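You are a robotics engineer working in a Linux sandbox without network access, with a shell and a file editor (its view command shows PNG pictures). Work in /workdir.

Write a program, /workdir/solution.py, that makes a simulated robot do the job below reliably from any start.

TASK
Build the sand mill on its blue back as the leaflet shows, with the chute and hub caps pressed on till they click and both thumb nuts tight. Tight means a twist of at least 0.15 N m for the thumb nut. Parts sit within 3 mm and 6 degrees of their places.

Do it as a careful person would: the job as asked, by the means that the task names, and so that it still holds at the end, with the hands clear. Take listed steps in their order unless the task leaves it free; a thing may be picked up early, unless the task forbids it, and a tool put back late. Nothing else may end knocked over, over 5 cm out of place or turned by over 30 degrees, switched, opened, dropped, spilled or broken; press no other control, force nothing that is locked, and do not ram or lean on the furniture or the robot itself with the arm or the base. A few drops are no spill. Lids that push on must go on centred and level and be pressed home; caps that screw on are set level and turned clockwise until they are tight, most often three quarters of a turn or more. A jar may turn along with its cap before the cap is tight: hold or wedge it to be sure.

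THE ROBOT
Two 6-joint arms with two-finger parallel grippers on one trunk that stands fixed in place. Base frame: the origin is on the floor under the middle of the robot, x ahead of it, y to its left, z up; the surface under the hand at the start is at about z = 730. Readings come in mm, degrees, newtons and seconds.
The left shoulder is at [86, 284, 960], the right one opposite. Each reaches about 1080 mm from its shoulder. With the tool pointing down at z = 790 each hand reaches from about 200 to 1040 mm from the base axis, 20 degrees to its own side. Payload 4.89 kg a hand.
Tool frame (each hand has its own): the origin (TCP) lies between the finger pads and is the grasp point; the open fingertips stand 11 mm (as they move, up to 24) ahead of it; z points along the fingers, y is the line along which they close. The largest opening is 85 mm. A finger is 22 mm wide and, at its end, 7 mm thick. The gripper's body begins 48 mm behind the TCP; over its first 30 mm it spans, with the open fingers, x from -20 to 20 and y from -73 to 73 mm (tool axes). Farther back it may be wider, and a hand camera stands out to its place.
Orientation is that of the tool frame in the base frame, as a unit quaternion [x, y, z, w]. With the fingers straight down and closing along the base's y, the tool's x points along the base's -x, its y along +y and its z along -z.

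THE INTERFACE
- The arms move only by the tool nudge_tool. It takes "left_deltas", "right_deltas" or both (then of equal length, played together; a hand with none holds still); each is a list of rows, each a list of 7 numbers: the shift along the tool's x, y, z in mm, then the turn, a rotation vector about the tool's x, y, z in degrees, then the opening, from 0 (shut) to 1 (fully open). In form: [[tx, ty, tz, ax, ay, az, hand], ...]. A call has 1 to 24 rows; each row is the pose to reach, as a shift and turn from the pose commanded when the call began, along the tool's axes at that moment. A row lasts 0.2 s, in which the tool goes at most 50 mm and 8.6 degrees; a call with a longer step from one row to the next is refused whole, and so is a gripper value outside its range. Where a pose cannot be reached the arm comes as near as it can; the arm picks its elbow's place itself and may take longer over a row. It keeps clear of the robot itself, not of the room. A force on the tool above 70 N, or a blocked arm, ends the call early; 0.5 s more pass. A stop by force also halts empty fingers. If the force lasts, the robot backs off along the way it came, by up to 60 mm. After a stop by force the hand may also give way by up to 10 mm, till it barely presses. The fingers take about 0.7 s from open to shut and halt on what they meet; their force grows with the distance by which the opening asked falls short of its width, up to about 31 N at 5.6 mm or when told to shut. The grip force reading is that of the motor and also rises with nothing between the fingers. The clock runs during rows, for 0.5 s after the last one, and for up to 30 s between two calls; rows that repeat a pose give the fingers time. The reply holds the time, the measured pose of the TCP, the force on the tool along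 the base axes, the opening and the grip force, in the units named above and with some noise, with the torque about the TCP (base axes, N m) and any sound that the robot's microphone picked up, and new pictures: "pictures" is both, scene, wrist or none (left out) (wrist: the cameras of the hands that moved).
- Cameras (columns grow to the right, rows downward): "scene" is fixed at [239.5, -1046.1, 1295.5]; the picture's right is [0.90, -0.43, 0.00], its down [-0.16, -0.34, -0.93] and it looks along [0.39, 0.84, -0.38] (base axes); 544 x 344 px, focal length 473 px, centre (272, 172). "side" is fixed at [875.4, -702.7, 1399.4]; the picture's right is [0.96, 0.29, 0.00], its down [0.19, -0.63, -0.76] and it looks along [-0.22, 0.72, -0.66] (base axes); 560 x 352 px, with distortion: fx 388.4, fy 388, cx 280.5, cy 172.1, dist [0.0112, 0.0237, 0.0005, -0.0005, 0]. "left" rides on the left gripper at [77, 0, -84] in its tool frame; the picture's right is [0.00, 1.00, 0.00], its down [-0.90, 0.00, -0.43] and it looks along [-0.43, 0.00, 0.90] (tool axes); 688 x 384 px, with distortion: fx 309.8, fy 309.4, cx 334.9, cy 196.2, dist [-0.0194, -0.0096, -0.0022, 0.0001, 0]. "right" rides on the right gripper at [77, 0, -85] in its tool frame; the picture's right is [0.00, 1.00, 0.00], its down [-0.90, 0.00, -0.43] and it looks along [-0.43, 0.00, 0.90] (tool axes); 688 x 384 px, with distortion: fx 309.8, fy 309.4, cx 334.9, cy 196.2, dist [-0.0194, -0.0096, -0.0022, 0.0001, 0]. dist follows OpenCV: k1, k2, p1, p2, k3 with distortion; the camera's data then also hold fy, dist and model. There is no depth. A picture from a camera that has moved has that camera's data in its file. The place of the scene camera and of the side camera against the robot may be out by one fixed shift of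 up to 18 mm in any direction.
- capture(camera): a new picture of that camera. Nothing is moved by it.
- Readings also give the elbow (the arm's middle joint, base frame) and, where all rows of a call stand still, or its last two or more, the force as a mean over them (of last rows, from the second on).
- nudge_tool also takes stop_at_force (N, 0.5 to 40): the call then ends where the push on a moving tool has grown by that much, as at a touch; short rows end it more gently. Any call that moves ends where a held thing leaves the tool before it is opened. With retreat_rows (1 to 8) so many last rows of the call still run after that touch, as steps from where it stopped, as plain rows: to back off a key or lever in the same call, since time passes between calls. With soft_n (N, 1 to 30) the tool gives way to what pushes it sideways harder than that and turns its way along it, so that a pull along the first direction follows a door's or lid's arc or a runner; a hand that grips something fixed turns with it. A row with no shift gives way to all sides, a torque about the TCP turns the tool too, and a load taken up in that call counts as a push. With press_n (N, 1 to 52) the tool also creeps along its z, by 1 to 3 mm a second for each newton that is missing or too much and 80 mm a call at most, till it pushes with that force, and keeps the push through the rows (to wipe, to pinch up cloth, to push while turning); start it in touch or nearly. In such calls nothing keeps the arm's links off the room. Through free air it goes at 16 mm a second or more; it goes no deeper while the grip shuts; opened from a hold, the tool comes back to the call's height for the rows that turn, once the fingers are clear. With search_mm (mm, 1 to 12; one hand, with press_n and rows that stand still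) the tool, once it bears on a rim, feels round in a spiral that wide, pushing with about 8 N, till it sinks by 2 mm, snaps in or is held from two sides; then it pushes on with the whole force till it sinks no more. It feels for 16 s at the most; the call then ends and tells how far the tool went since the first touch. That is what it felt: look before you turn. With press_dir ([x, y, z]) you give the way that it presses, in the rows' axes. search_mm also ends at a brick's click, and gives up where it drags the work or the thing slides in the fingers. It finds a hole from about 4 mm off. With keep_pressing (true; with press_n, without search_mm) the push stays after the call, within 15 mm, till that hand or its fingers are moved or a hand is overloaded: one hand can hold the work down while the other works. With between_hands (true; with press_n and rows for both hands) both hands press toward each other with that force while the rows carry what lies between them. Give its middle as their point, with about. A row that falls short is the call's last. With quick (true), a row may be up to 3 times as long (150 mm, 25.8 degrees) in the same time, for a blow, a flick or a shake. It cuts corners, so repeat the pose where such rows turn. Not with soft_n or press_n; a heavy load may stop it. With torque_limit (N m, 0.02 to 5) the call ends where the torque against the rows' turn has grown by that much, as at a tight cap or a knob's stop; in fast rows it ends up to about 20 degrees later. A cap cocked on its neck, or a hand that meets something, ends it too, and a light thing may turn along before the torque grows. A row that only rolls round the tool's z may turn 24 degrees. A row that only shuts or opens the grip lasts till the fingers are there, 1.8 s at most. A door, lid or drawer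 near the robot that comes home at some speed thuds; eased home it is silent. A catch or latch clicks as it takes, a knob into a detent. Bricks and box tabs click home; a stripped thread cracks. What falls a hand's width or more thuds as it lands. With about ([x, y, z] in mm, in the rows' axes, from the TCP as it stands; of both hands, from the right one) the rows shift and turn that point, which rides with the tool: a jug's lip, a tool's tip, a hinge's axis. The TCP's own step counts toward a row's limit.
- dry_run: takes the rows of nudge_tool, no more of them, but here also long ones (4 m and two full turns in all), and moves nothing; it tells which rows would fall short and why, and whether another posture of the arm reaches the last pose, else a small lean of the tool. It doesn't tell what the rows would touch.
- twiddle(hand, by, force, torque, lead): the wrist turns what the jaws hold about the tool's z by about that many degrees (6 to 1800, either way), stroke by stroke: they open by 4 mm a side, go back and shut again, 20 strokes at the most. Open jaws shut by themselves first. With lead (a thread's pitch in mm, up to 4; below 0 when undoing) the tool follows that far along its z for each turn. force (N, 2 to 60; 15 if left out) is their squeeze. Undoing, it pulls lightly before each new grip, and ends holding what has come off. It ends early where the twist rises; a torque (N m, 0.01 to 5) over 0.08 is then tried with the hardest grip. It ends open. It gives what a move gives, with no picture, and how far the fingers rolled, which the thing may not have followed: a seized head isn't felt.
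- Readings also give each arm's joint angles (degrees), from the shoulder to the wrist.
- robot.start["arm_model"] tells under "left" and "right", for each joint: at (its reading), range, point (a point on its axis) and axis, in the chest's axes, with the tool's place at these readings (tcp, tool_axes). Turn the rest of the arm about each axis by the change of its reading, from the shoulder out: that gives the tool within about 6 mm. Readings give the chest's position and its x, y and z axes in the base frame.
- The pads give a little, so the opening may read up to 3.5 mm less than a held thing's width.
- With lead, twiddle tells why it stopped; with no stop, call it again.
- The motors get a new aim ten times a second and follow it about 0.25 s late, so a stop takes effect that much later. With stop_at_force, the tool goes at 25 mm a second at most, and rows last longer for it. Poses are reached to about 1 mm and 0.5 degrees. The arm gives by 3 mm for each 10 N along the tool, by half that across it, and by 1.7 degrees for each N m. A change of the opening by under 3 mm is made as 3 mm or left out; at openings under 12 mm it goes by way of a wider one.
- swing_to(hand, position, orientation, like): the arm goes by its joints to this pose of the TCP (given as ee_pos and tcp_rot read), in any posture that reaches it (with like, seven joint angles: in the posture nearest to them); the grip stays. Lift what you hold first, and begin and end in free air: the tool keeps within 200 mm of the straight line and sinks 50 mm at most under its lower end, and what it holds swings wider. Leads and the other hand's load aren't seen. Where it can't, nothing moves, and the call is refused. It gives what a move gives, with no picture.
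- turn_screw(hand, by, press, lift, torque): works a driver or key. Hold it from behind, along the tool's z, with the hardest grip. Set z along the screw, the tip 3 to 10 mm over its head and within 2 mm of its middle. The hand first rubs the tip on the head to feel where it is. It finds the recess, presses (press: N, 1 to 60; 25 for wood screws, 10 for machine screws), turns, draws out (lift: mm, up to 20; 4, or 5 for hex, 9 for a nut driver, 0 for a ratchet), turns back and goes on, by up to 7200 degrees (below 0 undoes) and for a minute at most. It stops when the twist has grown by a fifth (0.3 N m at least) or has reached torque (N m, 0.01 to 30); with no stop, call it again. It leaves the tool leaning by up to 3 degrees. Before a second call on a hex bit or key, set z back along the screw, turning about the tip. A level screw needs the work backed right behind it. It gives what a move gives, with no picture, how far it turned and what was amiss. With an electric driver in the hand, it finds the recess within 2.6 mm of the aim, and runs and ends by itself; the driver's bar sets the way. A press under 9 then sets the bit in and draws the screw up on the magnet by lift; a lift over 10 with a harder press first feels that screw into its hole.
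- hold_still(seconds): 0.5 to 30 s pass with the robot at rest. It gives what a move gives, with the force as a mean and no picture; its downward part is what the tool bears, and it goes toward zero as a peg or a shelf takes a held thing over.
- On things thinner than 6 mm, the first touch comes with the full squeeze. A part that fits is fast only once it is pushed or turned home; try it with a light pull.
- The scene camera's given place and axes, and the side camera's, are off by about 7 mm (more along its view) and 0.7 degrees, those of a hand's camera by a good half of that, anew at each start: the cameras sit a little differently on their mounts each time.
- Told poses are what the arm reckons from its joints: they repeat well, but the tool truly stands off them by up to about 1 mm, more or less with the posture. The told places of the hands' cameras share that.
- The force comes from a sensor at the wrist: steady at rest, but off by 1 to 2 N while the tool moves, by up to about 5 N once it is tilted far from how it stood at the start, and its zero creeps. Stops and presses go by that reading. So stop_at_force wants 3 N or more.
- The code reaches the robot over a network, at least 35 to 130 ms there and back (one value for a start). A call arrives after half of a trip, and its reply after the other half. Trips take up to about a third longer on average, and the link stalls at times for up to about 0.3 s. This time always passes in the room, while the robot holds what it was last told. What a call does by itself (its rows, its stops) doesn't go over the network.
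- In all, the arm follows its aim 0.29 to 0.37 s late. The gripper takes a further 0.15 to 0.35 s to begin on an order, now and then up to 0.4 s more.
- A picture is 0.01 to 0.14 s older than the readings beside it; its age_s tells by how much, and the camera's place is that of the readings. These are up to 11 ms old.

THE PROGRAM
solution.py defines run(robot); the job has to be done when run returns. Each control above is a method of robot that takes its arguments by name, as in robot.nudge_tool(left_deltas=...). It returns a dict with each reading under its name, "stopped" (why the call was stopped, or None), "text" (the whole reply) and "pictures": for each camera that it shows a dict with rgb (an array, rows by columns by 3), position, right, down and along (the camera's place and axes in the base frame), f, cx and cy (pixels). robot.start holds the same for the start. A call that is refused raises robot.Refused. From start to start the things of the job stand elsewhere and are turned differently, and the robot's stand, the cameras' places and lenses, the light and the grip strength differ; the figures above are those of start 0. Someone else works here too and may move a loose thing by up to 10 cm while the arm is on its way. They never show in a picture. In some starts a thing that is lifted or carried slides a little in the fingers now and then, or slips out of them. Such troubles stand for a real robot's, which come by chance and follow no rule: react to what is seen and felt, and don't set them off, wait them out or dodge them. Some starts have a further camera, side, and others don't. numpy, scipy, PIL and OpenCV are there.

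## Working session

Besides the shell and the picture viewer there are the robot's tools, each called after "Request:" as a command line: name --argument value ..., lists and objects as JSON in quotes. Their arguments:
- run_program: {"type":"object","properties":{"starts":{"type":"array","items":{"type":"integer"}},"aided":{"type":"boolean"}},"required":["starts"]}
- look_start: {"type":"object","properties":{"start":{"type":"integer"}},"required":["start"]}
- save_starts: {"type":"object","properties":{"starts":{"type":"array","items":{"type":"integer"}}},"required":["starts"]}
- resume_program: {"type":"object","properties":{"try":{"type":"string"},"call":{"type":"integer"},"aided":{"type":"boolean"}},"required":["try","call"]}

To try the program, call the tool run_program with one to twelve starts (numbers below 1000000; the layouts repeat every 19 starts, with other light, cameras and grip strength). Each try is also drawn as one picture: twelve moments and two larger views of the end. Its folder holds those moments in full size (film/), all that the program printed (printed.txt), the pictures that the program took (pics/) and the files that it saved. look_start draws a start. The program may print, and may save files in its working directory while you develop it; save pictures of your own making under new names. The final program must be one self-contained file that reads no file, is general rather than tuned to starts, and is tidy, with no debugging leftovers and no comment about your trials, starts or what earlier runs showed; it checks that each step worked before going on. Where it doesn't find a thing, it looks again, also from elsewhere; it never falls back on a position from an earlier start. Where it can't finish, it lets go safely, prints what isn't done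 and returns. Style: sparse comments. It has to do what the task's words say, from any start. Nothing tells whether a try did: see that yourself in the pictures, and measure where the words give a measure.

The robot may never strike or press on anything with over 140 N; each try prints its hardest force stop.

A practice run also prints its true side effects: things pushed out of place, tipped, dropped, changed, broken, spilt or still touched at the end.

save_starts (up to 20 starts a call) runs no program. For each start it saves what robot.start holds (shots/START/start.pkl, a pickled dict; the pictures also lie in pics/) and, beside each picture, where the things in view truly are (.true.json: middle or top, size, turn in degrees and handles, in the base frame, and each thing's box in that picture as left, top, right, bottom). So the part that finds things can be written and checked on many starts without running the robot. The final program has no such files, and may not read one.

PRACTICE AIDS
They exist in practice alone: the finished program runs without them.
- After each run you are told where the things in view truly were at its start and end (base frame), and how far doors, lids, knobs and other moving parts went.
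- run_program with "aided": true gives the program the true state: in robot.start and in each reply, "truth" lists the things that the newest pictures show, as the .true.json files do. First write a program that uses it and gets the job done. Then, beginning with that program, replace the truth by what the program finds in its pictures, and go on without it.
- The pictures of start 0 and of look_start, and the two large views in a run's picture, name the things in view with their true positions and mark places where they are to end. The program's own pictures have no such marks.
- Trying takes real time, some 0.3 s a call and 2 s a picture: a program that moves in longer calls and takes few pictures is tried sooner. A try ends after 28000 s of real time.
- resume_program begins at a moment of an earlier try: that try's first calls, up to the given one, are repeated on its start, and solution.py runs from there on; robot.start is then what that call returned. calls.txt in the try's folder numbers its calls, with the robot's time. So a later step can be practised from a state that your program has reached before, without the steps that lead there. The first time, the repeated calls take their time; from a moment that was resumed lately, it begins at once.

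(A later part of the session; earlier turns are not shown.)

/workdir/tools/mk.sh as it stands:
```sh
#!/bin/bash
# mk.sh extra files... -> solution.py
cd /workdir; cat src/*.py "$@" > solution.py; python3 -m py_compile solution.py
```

```bash
cd /workdir && cat src/80_job.py
```

```text
# The job.

TIGHT, FIRM = .15, .27  # N m: the least twist for a nut, and the one aimed for
ROLL = 165  # how far the wrist turns to either side
THREAD = 6  # how high over its seat a nut meets the thread
NUT_GRIP = 59.5  # the fingertips' height while they turn a nut, just over the bar's ribs
# Offsets with which to try a seat; the camera tells least along its view.
TRIES = ((0, 0), (0, 0), (1.1, 0), (-1.1, 0), (0, 1), (0, -1), (2.2, 0), (-2.2, 0))
# Rounds of views to search from: ahead of a tray's middle, outward of it, and the distance.
SEARCH = (((-40, 30, 320), (0, -170, 380)), ((-90, 50, 240), (60, 50, 250)),
          ((140, 40, 380), (-60, -160, 250), (40, -160, 280)))


class Trouble(Exception):
    """A step went wrong."""


class Job:
    def __init__(self, robot):
        self.link = Link(robot)
        self.arms = [Arm(self.link, hand) for hand in HANDS]
        self.bench = self.busy = self.current = None
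        self.todo, self.doubts = list(STEPS), []

    @property
    def back(self):
        return self.bench.back

    # Getting about.

    def engage(self, arm):
        """Gives the arm the table to itself."""
        if self.busy is not arm:
            for other in self.arms:
                if other is not arm:
                    self.travel(other, other.station)
            self.busy = arm
        if not arm.calibrated:
            self.calibrate(arm)

    def travel(self, arm, goal):
        """Goes up and across to the goal, or to the lowest safe height over it."""
        load = arm.load
        start, end = overhead(arm.aim, load), overhead(goal, load)
        if start[2, 3] > arm.aim[2, 3] + 2:
            self.expect(arm, arm.move(start, 25))
        way = [overhead(pose, load) for pose in arm.line(arm.aim, end)]
        if self.bench and goal is not arm.station:
            passing, anyway = (self.bench.leaflet_gap(np.vstack([carry(pose, load) for pose in poses]))
                               for poses in (way, [start, end]))
            if passing < min(20, anyway - 3):
                self.travel(arm, arm.station)
                way = [overhead(pose, load) for pose in arm.line(arm.aim, end)]
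        self.expect(arm, arm.follow(way))
        if norm(arm.pose[:3, 3] - end[:3, 3]) > 10:
            raise Trouble(f'the {arm.hand} arm fell short')

    def expect(self, arm, stopped=None):
        """Raises Trouble if the hand has lost what it held, or if it was stopped."""
        if arm.held and arm.opening < arm.held.hold.least:
            part = self.release(arm)
            self.bench.lose(part)
            for socket in self.bench.loose('socket') * (part.kind == 'axle'):
                if norm(socket.pose[:2, 3] - part.pose[:2, 3]) < 10:
                    self.bench.forget(socket)
                    self.bench.things.append(Thing('stand', None, socket.pose))
            raise Trouble(f'the {part.kind} slipped out of the hand')
        if stopped:
            raise Trouble(f'the {arm.hand} arm was stopped: {stopped}')

    @staticmethod
    def release(arm):
        part, arm.held = arm.held, None
        part.pose, part.hand = arm.pose @ part.pose, None
        return part

    def lower(self, arm, goal, stride=5.):
        """A gentle move that has to meet nothing."""
        self.expect(arm, arm.move(goal, stride, rest=2, stop_at_force=5))

    # Looking.

    def view(self, arm, target, distance, heading=0, lean=0):
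        pose = arm.viewpoint(target, distance, heading, lean)
        if pose is None or self.bench and not self.bench.admits(arm, pose):
            return []
        if not arm.held:
            arm.preset(85)
        self.travel(arm, pose)
        return [arm.look()]

    def find_back(self):
        def looks():
            shots = self.link.robot.start['pictures']
            yield [arm.look() for arm in self.arms] + [Picture(shots[name]) for name in shots if name not in HANDS]
            for angle in (0, 25, -25, 50):
                target = carry(turn(z=angle), [750, 0, TABLE])
                arm = self.nearest(target)
                yield self.view(arm, target, 450)
                self.travel(arm, arm.station)
        for pictures in looks():
            found = [f for p in pictures for f in seek([p], 'back', 'blue', lambda point: [TABLE], [])]
            score, back = max(found, key=lambda f: f[0], default=(0, None))
            if score > .85:
                self.bench = Bench(back)
                for arm, aside in zip(self.arms, (290, -290)):
                    facing = arm.facing(carry(self.bench.origin, [0, aside, 0]))
                    arm.station = flat(*arm.chain.base[:2], TABLE + 250, facing) @ shift(x=400) @ DOWN
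                return
        raise Trouble('the blue back was not found')

    def nearest(self, point):
        return min(self.arms, key=lambda arm: arm.distance(point))

    def fit_back(self, pictures):
        return support(self.bench.fit_mill(pictures, {self.back: level(self.back)}, WIDE)['mill'], 60)

    def follow_back(self, arm, pictures):
        """Brings the back's pose up to date, and looks for it farther round if it has been moved."""
        back, last = self.back, self.back.pose
        if pictures and self.fit_back(pictures) > .65:
            return
        poses = [shift(x, y) @ last @ turn(z=yaw) for x in range(-120, 121, 30) for y in range(-120, 121, 30)
                 for yaw in (range(-45, 46, 15) if self.bench.built('axle') or arm.calibrated else (0, 180))]
        for distance, heading in ((280, 0), (380, 0), (320, 60), (320, -60)):
            pictures, back.pose = self.view(arm, last[:3, 3], distance, heading), last
            if not pictures:
                continue
            if arm.calibrated and self.fit_back(pictures) > .7:
                return
            if best_pose(pictures, back, [last] + poses, self.bench.scenery) > .7 and self.fit_back(pictures) > .55:
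                return
        back.pose = last
        raise Trouble('the blue back is not to be seen')

    def calibrate(self, arm):
        """Finds how the camera sits on the hand, from several views of the back."""
        for _ in range(3):
            self.follow_back(arm, [])
            target = carry(self.back.pose, [0, 0, PLATE])
            pictures = [arm.look()] + [picture for heading, lean in ((80, 0), (0, 20), (-80, 0))
                                       for picture in self.view(arm, target, 190, heading, lean)]
            traces = refine(pictures, {self.back: level(self.back, 5)}, self.bench.scenery, ((16, 8), (12, 6)) + WIDE,
                            mount=freedom([4, 4, 10, .5, .5, .5]))[self.back]
            if len(pictures) > 2 and min(support([trace]) for trace in traces) > .6:
                arm.mount, arm.calibrated = pictures[0].mount, True
                self.bench.views += pictures
                return
        raise Trouble(f'the {arm.hand} camera could not be calibrated')

    def survey(self, places):
        """Takes stock from views of places (ahead, aside, distance) round where the back lay at first."""
        pictures = []
        for ahead, aside, distance in places:
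            target = carry(self.bench.origin, [ahead, aside, 0])
            arm = self.nearest(carry(self.bench.origin, [0, np.sign(aside) * 290, 0]))
            self.engage(arm)
            pictures += self.view(arm, target, distance)
        self.bench.views += pictures
        self.bench.take_stock(pictures)

    def look_for(self, kind, colour, spot):
        """Looks round the spot for a part that may lie any way up."""
        bench, arm = self.bench, self.nearest(spot)
        ahead, aside, _ = carry(inv(bench.origin), spot)
        aside = np.clip(aside, bench.tray_place(-1)[1] - 50, bench.tray_place(1)[1] + 50)
        middle = carry(bench.origin, [min(ahead, 120), aside, 0])
        self.engage(arm)
        pictures = self.view(arm, middle, 330) + self.view(arm, middle, 330, np.copysign(100, aside))
        bench.take_stock(pictures)
        if not pictures or (kind, colour) not in bench.missing():
            return
        for point in hints(pictures, kind, colour, spot, bench.scenery)[:4]:
            arm = self.nearest(point)
            self.engage(arm)
            close = [picture for heading, lean in ((0, 10), (110, 0), (-110, 0))
                     for picture in self.view(arm, point, 190, heading, lean)]
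            if len(close) > 1:
                score, part = locate(close, kind, colour, point, bench.scenery)
                if score > .9:
                    bench.judge(part)
                    bench.things.append(part)
                    return

    def find_lost(self):
        while self.bench.lost:
            part = self.bench.lost[0]
            if (part.kind, part.colour) in self.bench.missing():
                self.look_for(part.kind, part.colour, part.centre)
            self.bench.lost.remove(part)

    def search(self, wanted):
        """Looks for what was lost, and then all round until what is wanted has turned up."""
        bench = self.bench
        self.find_lost()
        sides = (1, -1) if self.busy is self.arms[0] else (-1, 1)
        for places, side in itertools.product(SEARCH, sides):
            if wanted():
                return
            ahead, aside = bench.tray_place(side)
            self.survey([(ahead + farther, aside + side * out, distance) for farther, out, distance in places])
        for place, part in itertools.product([(0, 0), *map(bench.tray_place, sides)], bench.missing()):
            if not wanted():
                self.look_for(*part, carry(bench.origin, [*place, 0]))

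    # Taking a part.

    def choose(self, parts, goals):
        """The best of the parts, the arm for it and its plan; or None."""
        def planning(choice, bound):
            arm, part = choice
            if part.kind == 'stand':
                part = Thing('axle', None, part.pose)
                self.bench.forget(choice[1])
            cost, plan = plan_grip(self.bench, arm, part, goals, bound)
            if part is not choice[1]:
                self.bench.things.append(choice[1])
            return cost, (*choice, plan)
        far = [(arm, part, max(arm.distance(part.centre), arm.distance(goals[0][:3, 3])))
               for arm in self.arms for part in parts]
        return cheapest([(max(distance - 850, 0) / 12 + 2 * (arm is not self.busy), (arm, part))
                         for arm, part, distance in far if distance < 1120],
                        planning, 100 if parts[0].tumbled else 45)[1]

    def inspect(self, arm, part, tool):
        """Looks at a loose part from above; returns whether it is there."""
        self.engage(arm)
        arm.preset(85)
        self.travel(arm, shift(z=60) @ tool)
        picture = arm.look()
        self.bench.take_stock([picture])
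        if part not in self.bench.things:
            return False
        if self.bench.shows(picture, part):
            return True
        if part is self.back:
            self.follow_back(arm, [])
        else:
            self.bench.lose(part)
        return False

    def reach_for(self, arm, part, tool, opening):
        """Brings the open fingers down round the part, unless a last look shows that it has moved."""
        self.engage(arm)
        arm.preset(opening)
        top, planned = carry(part.pose, part.shape.corners)[:, 2].max(), part.pose
        height = max(top + 12 - carry(tool, arm.load)[:, 2].min(), 15)
        hover = shift(*height * (way_in(tool) if part.tumbled else UP)) @ tool
        self.travel(arm, hover)
        self.lower(arm, hover)
        if part.tumbled:
            return self.feel_for(arm, part, tool)
        if not self.bench.shows(arm.look(), part):
            part.pose = planned
            return False
        moved = untwist(inv(planned) @ part.pose)
        if norm(moved[:3]) > 3 or norm(moved[3:]) > 3 and part.kind in ('wheel', *HOLDS.keys() - PERIOD):
            return False
        tool = shift(*part.centre - carry(planned, part.shape.centre)) @ tool
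        self.lower(arm, tool)
        return norm(arm.pose[:3, 3] - tool[:3, 3]) < 1.8

    def feel_for(self, arm, part, tool):
        """Goes down round a tumbled part; round a lying axle, till the fingertips touch the floor."""
        if arm.move(shift(z=-3 * (part.kind == 'axle')) @ tool, 2.5, rest=2, stop_at_force=3):
            arm.touch_down()
        there = norm(arm.pose[:3, 3] - tool[:3, 3]) < (5 if part.kind == 'axle' else 2.5)
        if not there:
            self.bench.lose(part)
        return there

    def pick_up(self, choice, goals):
        """Grips the chosen part so that it can be set at one of the goals; returns the arm, grip and goal, or None."""
        arm, part, (tool, *_) = choice
        if not part.tumbled:
            choice = self.inspect(arm, part, tool) and self.choose([part], goals)
        if choice:
            arm, _, (tool, grip, hold, goal) = choice
            if self.reach_for(arm, part, tool, hold.opening):
                self.grasp(arm, part, grip, hold)
                return arm, grip, goal
        return None

    def grasp(self, arm, part, grip, hold):
        arm.grip(0)
        if part.kind == 'stand':
            self.bench.forget(part)
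            self.bench.things.append(Thing('socket', None, part.pose))
            part = Thing('axle', None, part.pose)
            self.bench.things.append(part)
        if not arm.holds(hold):
            arm.grip(hold.opening)
            if part is not self.back:
                self.bench.lose(part)
            raise Trouble(f'the {part.kind} was not gripped')
        if part is not self.back:
            part.home = arm.pose @ inv(grip) if part.tumbled else part.pose
            part.pose = part.grip = inv(grip)
            arm.held, part.hand, part.hold, part.taker = part, arm.hand, hold, arm
            self.expect(arm, arm.rise(20, 8))

    def fetch(self, kind, colour, seat):
        """Takes a part for that seat, a tumbled one first, and returns it."""
        for _ in range(10):
            self.search(lambda: self.bench.supply(kind, colour))
            parts = self.bench.supply(kind, colour)
            parts = [part for part in parts if part.tumbled][:1] or parts
            if not parts:
                raise Trouble(f'the {kind} was not found')
            target = shift(z=STANDOFF.get(kind, 0) / 2) @ self.target(kind, seat)
            choice = not parts[0].perched and self.choose(parts, spun(target, kind))
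            if not choice:
                self.make_way(parts[0], target)
                continue
            taken = self.pick_up(choice, spun(target, kind))
            if taken:
                arm, _, goal = taken
                arm.held.goal, self.link.heard = seat @ inv(target) @ goal, ''
                return arm.held
        raise Trouble(f'the {kind} could not be taken')

    def fit_held(self, arm, picture):
        """Finds how the part lies between the fingers. An axle's mirror shank shows too little to follow it far."""
< truncated lines 326-405 >
...([pose @ grip for pose in way], stop_at_force=12)
            self.back.pose = flat(*(arm.pose @ inv(grip))[:2, 3], TABLE, yaw_of(arm.pose @ inv(grip)))
            arm.grip(HOLDS['back'].opening)
            self.follow_back(arm, self.view(arm, self.back.pose[:3, 3], 260))
            if norm(untwist(inv(way[-1]) @ self.back.pose)) < 12:
                return

    # Building a part in.

    def target(self, kind, seat):
        """Where the seat is; the caps go by the bar, which has some play."""
        if kind == 'cap':
            return self.bench.built('bar')[0].pose @ shift(z=-SLEEVE_TOP) @ seat
        return self.back.pose @ seat

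    def line_up(self, arm):
        """Fits the held part and the mill to one picture; returns whether the mill is seen."""
        picture, last = arm.look(), self.back.pose
        self.fit_held(arm, picture)
        if support(self.bench.fit_mill([picture], {self.back: freedom([2, 2, 0, 0, 0, 1])})['mill'], 40) > .6:
            return True
        self.back.pose = last
        return self.fit_back([picture]) > .65

    def gauge(self, arm):
        """Touches the top of the boss with the held axle, to learn how far that sticks out."""
        part = arm.held
        tool = self.back.pose @ shift(x=5, z=ENTRY['axle']) @ part.goal @ inv(part.grip)
        self.travel(arm, tool)
        if arm.move(shift(z=-8) @ tool, 3, stop_at_force=4):
            self.expect(arm)
            arm.press(3)
            part.pose = part.grip = part.grip @ shift(z=tool[2, 3] - arm.pose[2, 3])
            arm.ease()
        self.expect(arm, arm.rise(12))

    def insert(self, arm, doubtful):
        """Lowers the held part onto its seat. `doubtful` says that it may have slid in the fingers."""
        part = arm.held

        def target():
            return self.target(part.kind, part.goal)

        def over(height):
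            turned = turn(z=yaw_of(inv(target()) @ tool @ part.pose) * (part.kind in PERIOD))
            return shift(z=height) @ target() @ turned @ inv(part.pose)

        def standoff():
            return (arm.pose @ part.pose)[2, 3] - target()[2, 3]

        def seated():
            self.expect(arm)
            if self.line_up(arm):
                error = inv(target()) @ arm.pose @ part.pose
                return norm(error[:2, 3]) < 2.5 and standoff() < STANDOFF.get(part.kind, 3) and tilt_of(error) < 6

        tool, entry, found = target() @ inv(part.pose), ENTRY[part.kind], False
        for attempt, (ahead, aside) in enumerate(TRIES):
            if not found:
                self.travel(arm, over(entry + 5))
                picture = arm.look()
                self.fit_held(arm, picture)
                self.follow_back(arm, [picture])
                self.travel(arm, over(entry + 5))
            if part.kind == 'axle' and attempt == (0 if doubtful else 1):
                self.gauge(arm)
            self.lower(arm, over(entry + 5))
            found = self.line_up(arm)
            if found and norm(arm.pose[:3, 3] - over(entry + 5)[:3, 3]) > 1:
                self.lower(arm, over(entry + 5))
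                found = self.line_up(arm)
            if not found:
                continue
            offset = shift(*carry(turn(z=yaw_of(arm.aim @ DOWN)), [ahead, aside, 0]))
            self.expect(arm, arm.move(offset @ over(entry + 3), rest=2))
            self.link.heard, idle = '', arm.force[2]
            heights = np.r_[np.arange(entry + 1, max(entry - 14, -3), -2), np.arange(entry - 16, -3, -4), -3]
            if arm.follow([offset @ over(height) for height in heights], stop_at_force=5) and part.kind == 'nut':
                arm.touch_down()
            if seated():
                return
            self.expect(arm, arm.move(shift(z=entry + 5 - standoff()) @ arm.aim, 5, rest=2))
            if arm.force[2] < idle - 2 and part.kind in STANDOFF:  # it has caught, and the mill hangs on it
                return arm.touch_down()
        raise Trouble(f'the {part.kind} did not go onto its seat')

    def clicked(self, arm=None, forces=()):
        """Presses ever harder until a click is heard; returns whether one was."""
        for force in (*forces, None):
            if 'snap' in self.link.heard or 'click' in self.link.heard:
                return True
            if force:
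                arm.press(force, rest=5)
        return False

    def push_home(self, part):
        """Presses on top of the part with the shut fingers."""
        arm, tool = part.taker, self.target(part.kind, part.goal) @ inv(part.grip)
        self.engage(arm)
        tool[:3, 3] = carry(part.pose, part.shape.high * UP) - fingertip(0) * tool[:3, 2]
        self.travel(arm, tool)
        arm.grip(0)
        self.lower(arm, shift(z=12) @ tool)
        arm.move(shift(z=-3) @ tool, 3, stop_at_force=5)
        if not self.clicked(arm, (20, 32, 45)):
            self.doubts.append(f'the {part.kind} was pressed on, but no click was heard')
        arm.ease()
        arm.rise(15)

    def confirm(self, part):
        """Whether a part that has left the hand is seen on its seat, from one side or another."""
        arm, seat = part.taker, inv(self.back.pose) @ self.target(part.kind, part.goal)
        self.bench.seat(part, shift(z=THREAD * (part.kind == 'nut')) @ seat)
        self.engage(arm)
        arm.preset(85)
        for heading in (None, 70, -70)[part.kind == 'axle':]:
            if heading:
                pictures = self.view(arm, part.centre, 150, heading)
            else:
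                self.travel(arm, shift(z=25) @ arm.aim)
                pictures = [arm.look()]
            if not pictures:
                continue
            self.follow_back(arm, pictures)
            seated = self.back.pose @ part.seat
            poses = spun(seated, part.kind, 8)[:8] if part.kind == 'wheel' else [part.pose]
            edges = best_fit(pictures, part, poses, freedom([1, 1, 1, 1, 1, 2]), self.bench.scenery)
            error = inv(seated) @ part.pose
            if edges > .6 and norm(error[:2, 3]) < 2.5 and error[2, 3] < 2.5:
                if part.kind in ('wheel', 'bar'):
                    part.seat = part.local
                return True
        part.local, part.base = self.back.pose @ part.seat, None
        self.bench.lose(part)
        return False

    def build_in(self, kind, colour, seat):
        """Returns the part. One from an earlier attempt may still be in the hand, or have dropped onto the seat."""
        part = self.current
        landed = part and not part.hand and norm((part.pose - self.target(kind, seat))[:2, 3]) < 10
        if not (landed and self.confirm(part)):
            held = bool(part and part.hand)
            if not held:
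                self.current = None
                part = self.current = self.fetch(kind, colour, seat)
            self.insert(part.taker, held or part.tumbled)
            if kind in CLICKING:
                self.clicked(part.taker, (14, 22))
            self.let_go(part.taker)
            if not self.confirm(part):
                raise Trouble(f'the {kind} is not on its seat')
        if kind in CLICKING and not self.clicked():
            self.push_home(part)
        self.current = None
        return part

    # The thumb nuts.

    def over_nut(self, arm, nut, wrist):
        """The upright pose for turning the nut, with the wrist at that angle."""
        tool = flat(*nut.pose[:2, 3], TABLE + NUT_GRIP + fingertip(26), arm.facing(nut.centre)) @ DOWN
        q = arm.chain.solve(tool)
        return None if q is None else tool @ turn(z=wrist - arm.sense * q[-1])

    def turners(self, nut):
        """The arms that can turn the nut, the one at work first."""
        able = [arm for arm in self.arms if arm.distance(nut.centre) < 905]
        if not able:
            raise Trouble('the nut is out of reach')
        return sorted(able, key=lambda arm: arm is not self.busy)

    def find_nut(self, arm, nut, wrist):
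        """Brings the open hand over the nut and measures how high on its post that is."""
        self.engage(arm)
        arm.preset(HOLDS['nut'].opening)
        self.travel(arm, self.over_nut(arm, nut, wrist))
        self.follow_back(arm, [arm.look()])
        self.travel(arm, self.over_nut(arm, nut, wrist))
        self.lower(arm, shift(z=18) @ self.over_nut(arm, nut, wrist))
        picture, post = arm.look(), nut.seat[:2, 3]
        self.bench.fit_mill([picture], {self.back: level(self.back, 1)})
        poses = [self.back.pose @ shift(*post, BAR_TOP + height) for height in range(0, 11, 2)]
        if best_fit([picture], nut, poses, freedom(PLAY['nut']), self.bench.scenery) > .5:
            nut.seat = shift(*post, nut.local[2, 3])
        nut.local = nut.seat

    def grip_nut(self, arm, nut, wrist):
        self.lower(arm, self.over_nut(arm, nut, wrist), 4)
        arm.grip(0)
        if not arm.holds(HOLDS['nut']):
            arm.grip(HOLDS['nut'].opening)
            raise Trouble('the nut was not gripped')

    def run_down(self, nut):
        """Spins the nut down its post, stroke by stroke, until it meets the bar."""
        arm = self.turners(nut)[0]
        self.find_nut(arm, nut, -ROLL)
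        for _ in range(14):
            self.grip_nut(arm, nut, -ROLL)
            snug = arm.press(8, 2 * ROLL, 23.5 if nut.seat[2, 3] > BAR_TOP + 2.3 else 8, rest=1, torque_limit=.09)
            nut.seat = shift(z=-PITCH * (arm.wrist + ROLL) / 360) @ nut.seat
            if snug and nut.seat[2, 3] > BAR_TOP + 3:
                arm.press(4, -ROLL - arm.wrist, 12, rest=1)
            arm.ease()
            arm.grip(HOLDS['nut'].opening)
            if snug:
                self.find_nut(arm, nut, arm.wrist)
                if nut.seat[2, 3] < BAR_TOP + 1.8:
                    self.bench.seat(self.bench.built('bar')[0], shift(z=SLEEVE_TOP))
                    return
                self.lower(arm, self.over_nut(arm, nut, arm.wrist), 4)
            self.expect(arm, arm.roll(-ROLL - arm.wrist))
        raise Trouble('the nut did not run down')

    def plan_hold(self, nut):
        """An arm and its wrist's angle for tightening the nut, the other arm, and its poses for holding the mill."""
        other = next(t for t in self.bench.built('nut') if t is not nut)
        for arm in sorted(self.turners(nut), key=lambda arm: arm.distance(nut.centre) - arm.distance(other.centre)):
            helper = self.arms[arm is self.arms[0]]
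            wrist = min(range(-ROLL, ROLL - 90, 15), key=lambda wrist: self.over_nut(
                arm, nut, wrist + 30)[:3, 0] @ (other.centre - nut.centre))
            busy = np.vstack([arm.bulk(self.over_nut(arm, nut, wrist + more)) for more in (0, 45, 90)])
            rests = plan_rest(self.bench, helper, other, busy)
            if rests:
                return arm, wrist, helper, [inv(self.back.pose) @ rest for rest in rests]
        return self.turners(nut)[0], -ROLL, None, []

    def hold_down(self, arm, tool):
        """Presses on the mill with the shut fingertips and goes on pressing; returns whether that could be done."""
        if not arm.is_free([overhead(tool, arm.load), tool]):
            return False
        arm.preset(0)
        self.travel(arm, tool)
        self.lower(arm, shift(z=8) @ tool)
        arm.move(shift(z=-6) @ tool, 2, stop_at_force=4)
        arm.press(10, keep_pressing=True)
        return True

    def nip_up(self, arm, force):
        """Turns on in small steps for as long as the twist grows; returns the greatest twist."""
        zero, twists, last = arm.twist, [0], min(arm.wrist + 90, ROLL)
        while arm.wrist < last and twists[-1] < FIRM and (len(twists) < 5 or twists[-1] > twists[-5] + .02):
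            arm.press(force, np.clip((FIRM - twists[-1]) / .012, 6, 15), 4, rest=2)
            twists.append(arm.twist - zero)
        arm.ease()
        return max(twists)

    def tighten(self, nut):
        twists = []
        for attempt in range(3):
            arm, wrist, helper, rests = self.plan_hold(nut)
            self.find_nut(arm, nut, wrist + 5 * attempt)
            self.grip_nut(arm, nut, wrist + 5 * attempt)
            held = any(self.hold_down(helper, self.back.pose @ rest) for rest in rests[:12])
            twists.append(self.nip_up(arm, 5 if held else 15))
            arm.grip(HOLDS['nut'].opening)
            if held:
                helper.ease()
                self.travel(helper, helper.station)
            self.expect(arm, arm.rise(25))
            if twists[-1] > TIGHT + (.06 if held else .03):
                return
        if max(twists) < TIGHT:
            raise Trouble('the nut did not get tight')
        self.doubts.append(f'a nut took a twist of only {max(twists):.2f} N m')

    # The whole.

    def recover(self, put_back):
        """Takes the hands up, after putting back what is held if that is asked for."""
        self.busy = None
        for arm in self.arms:
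            arm.ease()
            if not arm.held and not arm.order:
                arm.grip(arm.opening + 12)
            self.travel(arm, arm.aim)
        for arm in self.arms:
            if arm.held:
                self.engage(arm)
                if put_back or arm.held is not self.current:
                    self.set_down(arm, arm.held.home)

    def persist(self, step, *arguments):
        for attempt in itertools.count(1):
            try:
                return step(*arguments)
            except (Trouble, self.link.robot.Refused) as trouble:
                if attempt == 8:
                    raise
                print(f'Trying again: {trouble}.')
            for _ in range(2):
                with contextlib.suppress(Trouble):
                    self.recover(attempt % 2 == 0 and arguments[:1] != ('axle',))
                    break

    def prepare(self):
        self.persist(self.find_back)
        self.persist(self.survey, [(-45, -290, 330), (0, -120, 380), (0, 120, 380), (-25, 290, 330)])
        self.persist(self.search, lambda: not self.bench.missing())
        self.persist(self.place_back)

    def build(self):
        while self.todo:
            part = self.persist(self.build_in, *self.todo[0])
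            if part.kind == 'nut':
                nuts = self.bench.built('nut')
                self.persist(self.run_down, part)
                for nut in nuts * (len(nuts) == len(POSTS)):
                    self.persist(self.tighten, nut)
            self.todo.pop(0)

    def withdraw(self):
        self.recover(True)
        for arm in self.arms:
            arm.preset(85)
            self.travel(arm, arm.station)


def run(robot):
    job = Job(robot)
    try:
        job.prepare()
        job.build()
    except (Trouble, robot.Refused) as trouble:
        print(f'Gave up: {trouble}. Not done: ' + ', '.join(step[0] for step in job.todo) + '.')
    with contextlib.suppress(Trouble, robot.Refused):
        job.withdraw()
    for doubt in job.doubts:
        print(f'Not sure: {doubt}.')
```

```bash
cd /workdir && sed -n 324,408p src/80_job.py; cat tools/dev.py; tools/mk.sh tools/dev.py && cp -r src old/src_h
```

```text
    def fit_held(self, arm, picture):
        """Finds how the part lies between the fingers. An axle's mirror shank shows too little to follow it far."""
        part, start = arm.held, arm.held.grip
        pads = shift(z=fingertip(arm.opening) - 8)

        def fit(poses, spread, steps=NEAR):
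            edges = best_fit([picture], part, poses, freedom(spread, inv(start) @ pads), self.bench.scenery, steps)
            return edges, part.pose
        if part.kind == 'axle':
            fit([start], [.6, .4, .5, .2, 1.5 if part.tumbled else .2, 0], NEAR[1:])
            return
        if part.kind == 'wheel':
            edges, pose = fit([start @ turn(z=yaw) for yaw in range(-24, 25, 8)], [1, .5, .7, .7, 1.5, 3])
        elif part.kind in PERIOD:
            edges, pose = fit([start], [.45, .5, .9, .7, 2.5, 1.5])
        else:
            edges, pose = fit([start], [1.5, .8, 1.5, 1, 2.5, 2], WIDE)
        if edges < (.58 if part.kind in ('nut', 'cap') else .68):
            slid = [shift(*-drop * arm.pose[2, :3] * [1, 0, 1]) @ pads @ turn(y=angle) @ inv(pads) @ start
                    for drop, angle in itertools.product((0, 3, 6, 10), (0, -8, 8, -16, 16))]
            other = fit(slid, [.6, .5, 1.5, .7, 4, 2])
            edges, pose = other if other[0] > edges + .12 else (edges, pose)
        between_pads = untwist(inv(pads) @ pose @ inv(start) @ pads) * [1, 0, 1, 0, 1, 1]
        part.pose, part.grip = pose, pads @ twist(between_pads) @ inv(pads) @ start

    def let_go(self, arm):
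        arm.ease()
        arm.grip(self.release(arm).hold.opening)
        self.expect(arm, arm.rise(25))

    def set_down(self, arm, goal):
        part = arm.held
        self.travel(arm, goal @ inv(part.pose))
        self.fit_held(arm, arm.look())
        tool = goal @ inv(part.pose)
        self.travel(arm, tool)
        arm.move(shift(z=-1 - DROP * part.tumbled) @ tool, 5, stop_at_force=4)
        self.expect(arm)
        self.let_go(arm)
        part.pose = shift(*(part.pose - goal)[:2, 3]) @ goal
        if part.tumbled:
            self.bench.lose(part)

    def put_aside(self, part, goals):
        """Moves the part to one of the goals; returns whether there was a way to."""
        choice = goals and self.choose([part], goals)
        taken = choice and self.pick_up(choice, goals)
        if taken:
            arm, _, goal = taken
            self.set_down(arm, goal)
        return bool(choice)

    def make_way(self, part, goal):
        """Moves a part that cannot go straight to its goal to a handier spot, or else a neighbour that hems it in.

        A tumbled part is set upright, or at first on its side."""
        skin = carry(part.pose, part.shape.skin)
        gaps = {t: cKDTree(skin).query(carry(t.pose, t.shape.skin))[0].min() for t in self.bench.movable}
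        for thing in sorted((t for t in gaps if gaps[t] < 45), key=gaps.get):
            arm = self.nearest(goal[:3, 3] if thing is part else thing.centre)
            for rest in RESTS[thing.kind] if thing.tumbled else [turn()]:
                if self.put_aside(thing, free_spots(self.bench, thing, arm, skin, rest)):
                    return
        raise Trouble(f'the {part.kind} cannot be taken to its place')

    def place_back(self):
        """Slides the back to where the arms reach all its seats."""
        for _ in range(8):
            self.find_lost()
            way, blocking = plan_site(self.bench, self.arms)
            if blocking:
                part, swept = blocking[0], np.vstack([carry(pose, self.back.shape.skin) for pose in way[::2] + way[-1:]])
                if self.put_aside(part, free_spots(self.bench, part, self.nearest(part.centre), swept)):
                    continue
            choice = way and not blocking and self.choose([self.back], way[-1:])
            if not choice:
                return
            taken = self.pick_up(choice, way[-1:])
            if not taken:
                continue
            arm, grip, _ = taken
            arm.follow([pose @ grip for pose in way], stop_at_force=12)
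            self.back.pose = flat(*(arm.pose @ inv(grip))[:2, 3], TABLE, yaw_of(arm.pose @ inv(grip)))
            arm.grip(HOLDS['back'].opening)
            self.follow_back(arm, self.view(arm, self.back.pose[:3, 3], 260))


# ---- dev hooks
import time,traceback,pickle,os,functools as _ft
np.set_printoptions(suppress=True,linewidth=220,precision=2)
T0=time.time(); DEV={'n':0,'depth':0}
class Logged:
    def __init__(s,r):
        s._r=r; s.start=r.start; s.Refused=r.Refused; s.n=0; s.t=0; s.f=open('calls_dev.txt','w'); s.truth=[]
    def __getattr__(s,n):
        f=getattr(s._r,n)
        def g(*a,**k):
            o=f(*a,**k); s.n+=1; s.t=o.get('time',s.t)
            if n=='nudge_tool':
                h='left' if 'left_deltas' in k else 'right'; rows=k[h+'_deltas']
                opt={a:b for a,b in k.items() if 'deltas' not in a and a!='press_dir'}
                base=('time','left_','right_','chest','left j','right j','stops so')
                extra=' | '.join(l[:170] for l in o['text'].split('\n') if not l.startswith(base))
                line=f"{s.n} t{s.t} {h[0]} {len(rows)}r {np.round(rows[-1],1)} {opt or ''} -> {o[h+'_ee_pos']} F{o[h+'_contact_force']} T{o[h+'_torque']} w{o[h+'_gripper_width']} j6 {o[h+'_joint angles'][-1]} {extra}"
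                s.f.write(line+'\n'); s.f.flush()
                if o.get('heard') or 'reach' in extra or 'left the tool' in extra or 'blocked' in extra: say('!',extra)
            return o
        return g
LOG=open('dev.txt','w')
def say(*a):
    r=DEV.get('robot'); print(f"[{r.n if r else 0} t{r.t if r else 0:.0f} r{time.time()-T0:.0f}]"+' '*DEV['depth'],*a,flush=True,file=LOG)
_print=print
def print(*a,**k):
    if 'file' not in k: say('PRINT',*a); a=[str(x)[:110] for x in a]
    _print(*a,**k)
def xyz(T): return np.r_[T[:3,3],yaw_of(T)].round(1)
def brief(x):
    if isinstance(x,Arm): return x.hand[0]
    if isinstance(x,Thing): return f"{x.kind}{xyz(x.pose)}"
    if isinstance(x,np.ndarray): return str(xyz(x)) if x.shape==(4,4) else str(x.round(1)) if x.size<8 else ''
    if isinstance(x,(tuple,list)): return '('+' '.join(brief(y) for y in x[:4])+')'
    if isinstance(x,float): return f'{x:.2f}'
    if callable(x) or isinstance(x,(Picture,Bench)): return ''
    return str(x)
def traced(cls,*names):
    for name in names:
        def wrap_(f,name=name):
            def g(self,*a,**k):
                say(name,*[brief(x) for x in a]); DEV['depth']+=1
                try: o=f(self,*a,**k)
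                finally: DEV['depth']-=1
                if o is not None: say(' =',brief(o))
                return o
            return g
        setattr(cls,name,wrap_(getattr(cls,name)))
_look=Arm.look
def look(self):
    p=_look(self); DEV['n']+=1; p.n=DEV['n']
    pickle.dump(dict(tool=p.tool,mount=p.mount,opening=p.opening,hand=p.hand,shot={k:v for k,v in self.link.reply['pictures'][self.hand].items() if k!='rgb'},
        things=[(t.kind,t.colour,t.pose,t.hand,t.seat) for t in (DEV['job'].bench.things if DEV['job'].bench else [])]),open(f'p{p.n:03d}.pkl','wb'))
    cv2.imwrite(f'p{p.n:03d}.png',p.rgb[...,::-1]); watch(self.link.reply.get('truth') or [],p.n,self); return p
KNOWN=[]
def watch(truth,n,arm):
    open('truth.txt','a').write(f'p{n} '+' '.join(f"{t['name'].replace(' ','_')}{t['centre']}y{t.get('yaw',0):.0f}t{t.get('tilt')}".replace(', ',',') for t in truth)+'\n')
    for t in truth:
        if 'centre' not in t: continue
        t.setdefault('tilt',0); t.setdefault('yaw',0)
        if arm.held and arm.held.kind in t['name']+(' wheel' if 'paddle' in t['name'] else '') and norm(t['centre']-arm.pose[:3,3])<45 and t.get('foot_top_z',[0])[0]>733:
            say('  ~inhand',f'p{n}',t['name'],carry(inv(arm.pose),t['centre']).round(1),'tilt',t['tilt'],'believed',arm.held.centre.round(1),f'{tilt_of(arm.pose@arm.held.pose):.0f}'); continue
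        same=[k for k in KNOWN if k['name']==t['name']]
        if not any(norm(np.subtract(k['centre'],t['centre']))<2.1 and abs(k['tilt']-t['tilt'])<3 for k in same):
            if len(same)>={'hub cap':3,'steel axle':3,'thumb nut':2}.get(t['name'],1): say('  ~true',f'p{n}',t['name'],t['centre'],'yaw',t['yaw'],'tilt',t['tilt'],t.get('foot_top_z'))
            KNOWN.append(t)
Arm.look=look
_refine=refine
def refine(pictures,free,*a,**k):
    old={b:b.pose for b in free}; tr=_refine(pictures,free,*a,**k)
    import sys; who=sys._getframe(1).f_code.co_name
    if who=='fit_mill': who=sys._getframe(2).f_code.co_name
    if who not in('best_pose','best_fit'):
        say(' fit',who,'p%s'%getattr(pictures[-1],'n',''),*[(f"{b.kind} {untwist(inv(old[b])@b.pose).round(1)}" if not b.base else b.kind)+f" s{support(tr[b]):.2f}/{sum(len(t.uv) for t in tr[b])}" for b in free])
    return tr
_bf=best_fit
def best_fit(pictures,thing,*a):
    import sys; who=sys._getframe(1).f_code.co_name; old=thing.pose; e=_bf(pictures,thing,*a)
    if who!='fit': say(' fit',who,f'p{pictures[-1].n}',thing.kind,untwist(inv(old)@thing.pose).round(1),f's{e:.2f}',f'l{likeness(pictures,thing):.2f}' if thing.colour else '',f'seat error {untwist(inv(thing.seat)@thing.local).round(1)}' if thing.base else '')
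    return e
_fh=Job.fit_held
def fit_held(self,arm,picture):
    p=arm.held; old=p.pose; e=_fh(self,arm,picture); D=p.pose@inv(old); t=Trace(picture,p,picture.own,2)
    say(' held',f'p{picture.n}',np.r_[p.centre-carry(old,p.shape.centre),untwist(D)[3:]].round(1),f's{support([t]):.2f}/{len(t.uv)}',f'l{likeness([picture],p):.2f}' if p.colour else '',f'w{arm.opening}')
Job.fit_held=fit_held
_ts=Bench.take_stock
def take_stock(self,pictures):
    old={t:t.pose for t in self.things}; _ts(self,pictures)
    for t in old:
        if t not in self.things: say(' gone',brief(t))
        elif norm(t.pose[:3,3]-old[t][:3,3])>2: say(' moved',brief(t),(t.pose[:3,3]-old[t][:3,3]).round(1))
    new=[brief(t) for t in self.things if t not in old]
    if new: say(' new',*new)
    if self.missing(): say(' missing',self.missing())
Bench.take_stock=take_stock
_pg=plan_grip
def plan_grip(bench,arm,part,goals,*a):
    t=time.time(); c,p=_pg(bench,arm,part,goals,*a)
    if p or time.time()-t>3: say(' plan',arm.hand[0],part.kind,f'{c:.1f}',p and f"lean {tilt_of(p[0]@DOWN):.0f} head {wrap(yaw_of(p[0]@inv(DOWN))-arm.facing(p[0][:3,3])):.0f}/{wrap(yaw_of(p[3]@p[1]@inv(DOWN))-arm.facing(p[3][:3,3])):.0f} goal lean {tilt_of(p[3]@p[1]@DOWN):.0f} w{p[2].width}",f'{time.time()-t:.1f}s')
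    return c,p
Job.plain={}
_lg=Job.let_go
def let_go(self,arm):
    say(' let_go at',untwist(inv(self.back.pose)@arm.pose@arm.held.pose).round(1)); _lg(self,arm)
Job.let_go=let_go
_press=Arm.press
def press(self,force,angle=0.,*a,**k):
    o=_press(self,force,angle,*a,**k); say(f' press {force} {angle:.0f} -> z{self.pose[2,3]:.1f} j6 {self.joints[-1]} F{self.force.round(1)} Tz {self.twist} w{self.opening}',(o or '')[:50]); return o
Arm.press=press
_bi=Job.build_in
def build_in(self,kind,colour,seat):
    n=len(STEPS)-len(self.todo); say('STEP',n,kind,colour)
    pickle.dump(dict(call=DEV['robot'].n,things=[(t.kind,t.colour,t.pose,t.hand,t.seat) for t in self.bench.things],origin=self.bench.origin,todo=len(self.todo),
        arms=[{k:getattr(a,k) for k in('mount','order','aim','calibrated','station')} for a in self.arms],busy=self.arms.index(self.busy or self.arms[0]),start={k:v for k,v in DEV['first'].items()}if n==0 else None),open(f'ck{DEV["robot"].n}.pkl','wb'))
    if n>=DEV.get('until',99): raise KeyboardInterrupt
    return _bi(self,kind,colour,seat)
Job.build_in=build_in
traced(Job,'calibrate','survey','inspect','put_aside','place_back','push_home','confirm','tighten','nip_up','run_down','gauge','hold_down','plan_hold','recover','find_back','make_way','reach_for','look_for','set_down','feel_for')
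traced(Bench,'lose')
_loc=locate
def locate(*a):
    s,t=_loc(*a); say(' locate',f'{s:.2f}',t.kind,t.centre.round(1),f'tilt {tilt_of(t.pose):.0f}'); return s,t
_init=Job.__init__
def init(self,robot):
    _init(self,robot); DEV['job']=self
    if DEV.get('resume'):
        run_,call=DEV['resume']; ck=pickle.load(open(f'/workdir/runs/{run_}/ck{call}.pkl','rb')); things=[]
        for k,c,p,h,s in ck['things']: t=Thing(k,c,p); t.hand,t.seat=h,s; things.append(t)
        self.bench=Bench([t for t in things if t.kind=='back'][0]); self.bench.things=things; self.bench.origin=ck['origin']; self.todo=STEPS[-ck['todo']:]
        [self.bench.seat(t,t.seat) for t in things if t.seat is not None]; self.link.reply=DEV['now']
        for a,d in zip(self.arms,ck['arms']): a.__dict__.update(d)
        self.busy=self.arms[ck['busy']]; self.prepare=lambda:None
Job.__init__=init
_run=run
def run(robot):
    robot=DEV['robot']=Logged(robot)
    if DEV.get('resume'):
        import glob
        DEV['now']=robot.start; robot.n=DEV['resume'][1]
        robot.start=pickle.load(open(DEV.get('first_from') or f'/workdir/runs/{DEV["resume"][0]}/first.pkl','rb'))
    DEV['first']={}; pickle.dump(robot.start,open('first.pkl','wb'))
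    try: _run(robot)
    except KeyboardInterrupt: DEV['job'].withdraw()
    except Exception: say(traceback.format_exc()); print('EXC',traceback.format_exc()[-100:])
    print('END',len(DEV['job'].todo),'left; t',round(robot.t),'real',round(time.time()-T0))
```

Request:
run_program --starts '[78,89,205,206]' --aided true

```text
start 78: the program ran to its end; ended at 1013 s after 572 calls; force stops 0; side effects: none; picture: runs/025_start78/film.png
truly, at the start (base frame, mm): sand mill back middle [741.0, 20.0, 762.0], turned 40.0 degrees; cross bar middle [810.0, -195.0, 748.0], turned -95.0 degrees; steel axle middle [666.0, 395.0, 760.0], turned -86.0 degrees; red paddle wheel middle [847.0, 258.0, 749.0], turned -86.0 degrees; steel axle middle [669.0, 345.0, 760.0], turned -86.0 degrees; yellow paddle wheel middle [860.0, 425.0, 749.0], turned 69.0 degrees; steel axle middle [673.0, 295.0, 760.0], turned -86.0 degrees; green paddle wheel middle [758.0, 366.0, 749.0], turned 168.0 degrees; sand hopper middle [880.0, -324.0, 754.0], turned -95.0 degrees; mill foot middle [810.0, -314.0, 754.0], turned -95.0 degrees; hub cap middle [720.0, 436.0, 740.0], turned -113.0 degrees; hub cap middle [706.0, 277.0, 740.0], turned -139.0 degrees; hub cap middle [683.0, 236.0, 740.0], turned -86.0 degrees; sand chute middle [744.0, -345.0, 751.0], turned -95.0 degrees; thumb nut middle [755.0, -279.0, 741.0], turned -128.0 degrees; thumb nut middle [700.0, -330.0, 741.0], turned -95.0 degrees
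truly, at the end (base frame, mm): sand mill back middle [742.0, 21.0, 762.0], turned 40.0 degrees; cross bar middle [739.0, 8.0, 782.0], turned 40.0 degrees; steel axle middle [793.0, -23.0, 761.0], turned -100.0 degrees; red paddle wheel middle [726.0, 58.0, 758.0], turned 160.0 degrees; steel axle middle [740.0, 1.0, 761.0], turned -110.0 degrees; yellow paddle wheel middle [740.0, 0.0, 758.0], turned 40.0 degrees; steel axle middle [727.0, 58.0, 761.0], turned -110.0 degrees; green paddle wheel middle [793.0, -23.0, 758.0], turned 160.0 degrees; sand hopper middle [679.0, 95.0, 755.0], turned 40.0 degrees; mill foot middle [812.0, -64.0, 755.0], turned 39.0 degrees; hub cap middle [792.0, -22.0, 788.0], turned -66.0 degrees; hub cap middle [739.0, 1.0, 788.0], turned -175.0 degrees; hub cap middle [726.0, 58.0, 788.0], turned -92.0 degrees; sand chute middle [694.0, 27.0, 752.0], turned 40.0 degrees; thumb nut middle [786.0, -81.0, 789.0], turned -106.0 degrees; thumb nut middle [662.0, 68.0, 789.0], turned -132.0 degrees
END 0 left; t 1013 real 1918

start 89: the program ran to its end; ended at 1041 s after 590 calls; force stops 0; side effects: none; picture: runs/025_start89/film.png
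truly, at the start (base frame, mm): sand mill back middle [950.0, -38.0, 762.0], turned -7.0 degrees; cross bar middle [868.0, -241.0, 748.0], turned -90.0 degrees; steel axle middle [796.0, 343.0, 760.0], turned -94.0 degrees; red paddle wheel middle [959.0, 198.0, 749.0], turned -88.0 degrees; steel axle middle [793.0, 293.0, 760.0], turned -94.0 degrees; yellow paddle wheel middle [955.0, 289.0, 749.0], turned 160.0 degrees; steel axle middle [789.0, 243.0, 760.0], turned -94.0 degrees; green paddle wheel middle [864.0, 262.0, 749.0], turned 22.0 degrees; sand hopper middle [924.0, -481.0, 750.0], turned -169.0 degrees; mill foot middle [878.0, -360.0, 754.0], turned -90.0 degrees; hub cap middle [809.0, 374.0, 740.0], turned 164.0 degrees; hub cap middle [796.0, 186.0, 740.0], turned -97.0 degrees; hub cap middle [894.0, 145.0, 740.0], turned 78.0 degrees; sand chute middle [815.0, -397.0, 751.0], turned -90.0 degrees; thumb nut middle [770.0, -326.0, 741.0], turned -90.0 degrees; thumb nut middle [770.0, -386.0, 741.0], turned -90.0 degrees
truly, at the end (base frame, mm): sand mill back middle [775.0, 3.0, 762.0], turned 24.0 degrees; cross bar middle [769.0, -8.0, 782.0], turned 24.0 degrees; steel axle middle [770.0, 43.0, 761.0], turned -111.0 degrees; red paddle wheel middle [770.0, 43.0, 758.0], turned -96.0 degrees; steel axle middle [768.0, -15.0, 761.0], turned -111.0 degrees; yellow paddle wheel middle [768.0, -15.0, 758.0], turned 71.0 degrees; steel axle middle [812.0, -52.0, 761.0], turned -96.0 degrees; green paddle wheel middle [812.0, -52.0, 758.0], turned -6.0 degrees; sand hopper middle [736.0, 93.0, 755.0], turned 24.0 degrees; mill foot middle [819.0, -97.0, 755.0], turned 24.0 degrees; hub cap middle [767.0, -15.0, 788.0], turned 15.0 degrees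; hub cap middle [770.0, 43.0, 788.0], turned -97.0 degrees; hub cap middle [812.0, -52.0, 788.0], turned 134.0 degrees; sand chute middle [730.0, 23.0, 752.0], turned 23.0 degrees; thumb nut middle [711.0, 71.0, 789.0], turned -160.0 degrees; thumb nut middle [789.0, -106.0, 789.0], turned -50.0 degrees
Trying again: the cap was not gripped.
END 0 left; t 1041 real 1881

start 205: the program ran to its end; ended at 1107 s after 650 calls; force stops 0; side effects: none; picture: runs/025_start205/film.png
truly, at the start (base frame, mm): sand mill back middle [819.0, -17.0, 762.0], turned -139.0 degrees; cross bar middle [787.0, -258.0, 748.0], turned -101.0 degrees; steel axle middle [673.0, 341.0, 760.0], turned -90.0 degrees; red paddle wheel middle [973.0, 252.0, 745.0], turned 172.0 degrees; steel axle middle [673.0, 291.0, 760.0], turned -90.0 degrees; yellow paddle wheel middle [846.0, 341.0, 749.0], turned -73.0 degrees; steel axle middle [673.0, 241.0, 760.0], turned -90.0 degrees; green paddle wheel middle [761.0, 247.0, 749.0], turned 101.0 degrees; sand hopper middle [842.0, -394.0, 754.0], turned -101.0 degrees; mill foot middle [773.0, -376.0, 754.0], turned -101.0 degrees; hub cap middle [708.0, 317.0, 740.0], turned -1.0 degrees; hub cap middle [753.0, 186.0, 740.0], turned -90.0 degrees; hub cap middle [672.0, 155.0, 740.0], turned 54.0 degrees; sand chute middle [703.0, -400.0, 751.0], turned -101.0 degrees; thumb nut middle [719.0, -311.0, 741.0], turned 20.0 degrees; thumb nut middle [662.0, -380.0, 741.0], turned -101.0 degrees
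truly, at the end (base frame, mm): sand mill back middle [773.0, -32.0, 762.0], turned -132.0 degrees; cross bar middle [773.0, -19.0, 782.0], turned -132.0 degrees; steel axle middle [716.0, 3.0, 761.0], turned -103.0 degrees; red paddle wheel middle [793.0, -66.0, 758.0], turned 109.0 degrees; steel axle middle [772.0, -12.0, 761.0], turned -102.0 degrees; yellow paddle wheel middle [773.0, -12.0, 758.0], turned -72.0 degrees; steel axle middle [793.0, -66.0, 761.0], turned -102.0 degrees; green paddle wheel middle [716.0, 4.0, 758.0], turned 108.0 degrees; sand hopper middle [846.0, -97.0, 755.0], turned -132.0 degrees; mill foot middle [692.0, 42.0, 755.0], turned -132.0 degrees; hub cap middle [773.0, -12.0, 788.0], turned -29.0 degrees; hub cap middle [794.0, -66.0, 788.0], turned -104.0 degrees; hub cap middle [717.0, 4.0, 788.0], turned 115.0 degrees; sand chute middle [822.0, -31.0, 752.0], turned -133.0 degrees; thumb nut middle [859.0, -68.0, 789.0], turned -10.0 degrees; thumb nut middle [716.0, 62.0, 789.0], turned -67.0 degrees
Trying again: the hopper slipped out of the hand.
Trying again: the right arm was stopped: stopped in row 7 (right hand): the force on the tool changed by as mu
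Trying again: the right arm was stopped: stopped in row 7 (right hand): the force on the tool changed by as mu
Trying again: the right arm was stopped: stopped in row 7 (right hand): the force on the tool changed by as mu
Trying again: the right arm was stopped: stopped in row 7 (right hand): the force on the tool changed by as mu
Trying again: the right arm was stopped: stopped in row 7 (right hand): the force on the tool changed by as mu
Trying again: the right arm was stopped: stopped in row 7 (right hand): the force on the tool changed by as mu
END 0 left; t 1107 real 1976

start 206: the program ran to its end; ended at 1036 s after 572 calls; force stops 0; side effects: none; picture: runs/025_start206/film.png
truly, at the start (base frame, mm): sand mill back middle [833.0, 56.0, 762.0], turned -111.0 degrees; cross bar middle [817.0, -146.0, 748.0], turned -81.0 degrees; steel axle middle [723.0, 441.0, 760.0], turned -90.0 degrees; red paddle wheel middle [1038.0, 486.0, 745.0], turned 32.0 degrees; steel axle middle [723.0, 391.0, 760.0], turned -90.0 degrees; yellow paddle wheel middle [896.0, 441.0, 749.0], turned -73.0 degrees; steel axle middle [723.0, 341.0, 760.0], turned -90.0 degrees; green paddle wheel middle [891.0, 360.0, 749.0], turned -25.0 degrees; sand hopper middle [930.0, -270.0, 754.0], turned -55.0 degrees; mill foot middle [845.0, -261.0, 754.0], turned -81.0 degrees; hub cap middle [754.0, 391.0, 740.0], turned -50.0 degrees; hub cap middle [741.0, 185.0, 736.0], turned 83.0 degrees; hub cap middle [897.0, 215.0, 736.0], turned 97.0 degrees; sand chute middle [787.0, -308.0, 751.0], turned -81.0 degrees; thumb nut middle [775.0, -223.0, 741.0], turned 27.0 degrees; thumb nut middle [742.0, -304.0, 741.0], turned -81.0 degrees
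truly, at the end (base frame, mm): sand mill back middle [724.0, 65.0, 762.0], turned -2.0 degrees; cross bar middle [714.0, 57.0, 782.0], turned -2.0 degrees; red paddle wheel middle [737.0, 103.0, 758.0], turned -2.0 degrees; yellow paddle wheel middle [709.0, 52.0, 758.0], turned 178.0 degrees; green paddle wheel middle [733.0, -1.0, 758.0], turned -77.0 degrees; sand hopper middle [728.0, 162.0, 755.0], turned -2.0 degrees; mill foot middle [719.0, -44.0, 755.0], turned -2.0 degrees; hub cap middle [737.0, 103.0, 788.0], turned -77.0 degrees; hub cap middle [709.0, 52.0, 788.0], turned 75.0 degrees; hub cap middle [733.0, -1.0, 788.0], turned 158.0 degrees; sand chute middle [692.0, 102.0, 752.0], turned -3.0 degrees; thumb nut middle [689.0, -40.0, 789.0], turned 3.0 degrees; thumb nut middle [696.0, 154.0, 789.0], turned -162.0 degrees; wheel tray middle [818.0, 366.0, 738.0], turned -90.0 degrees
END 0 left; t 1036 real 1923
```

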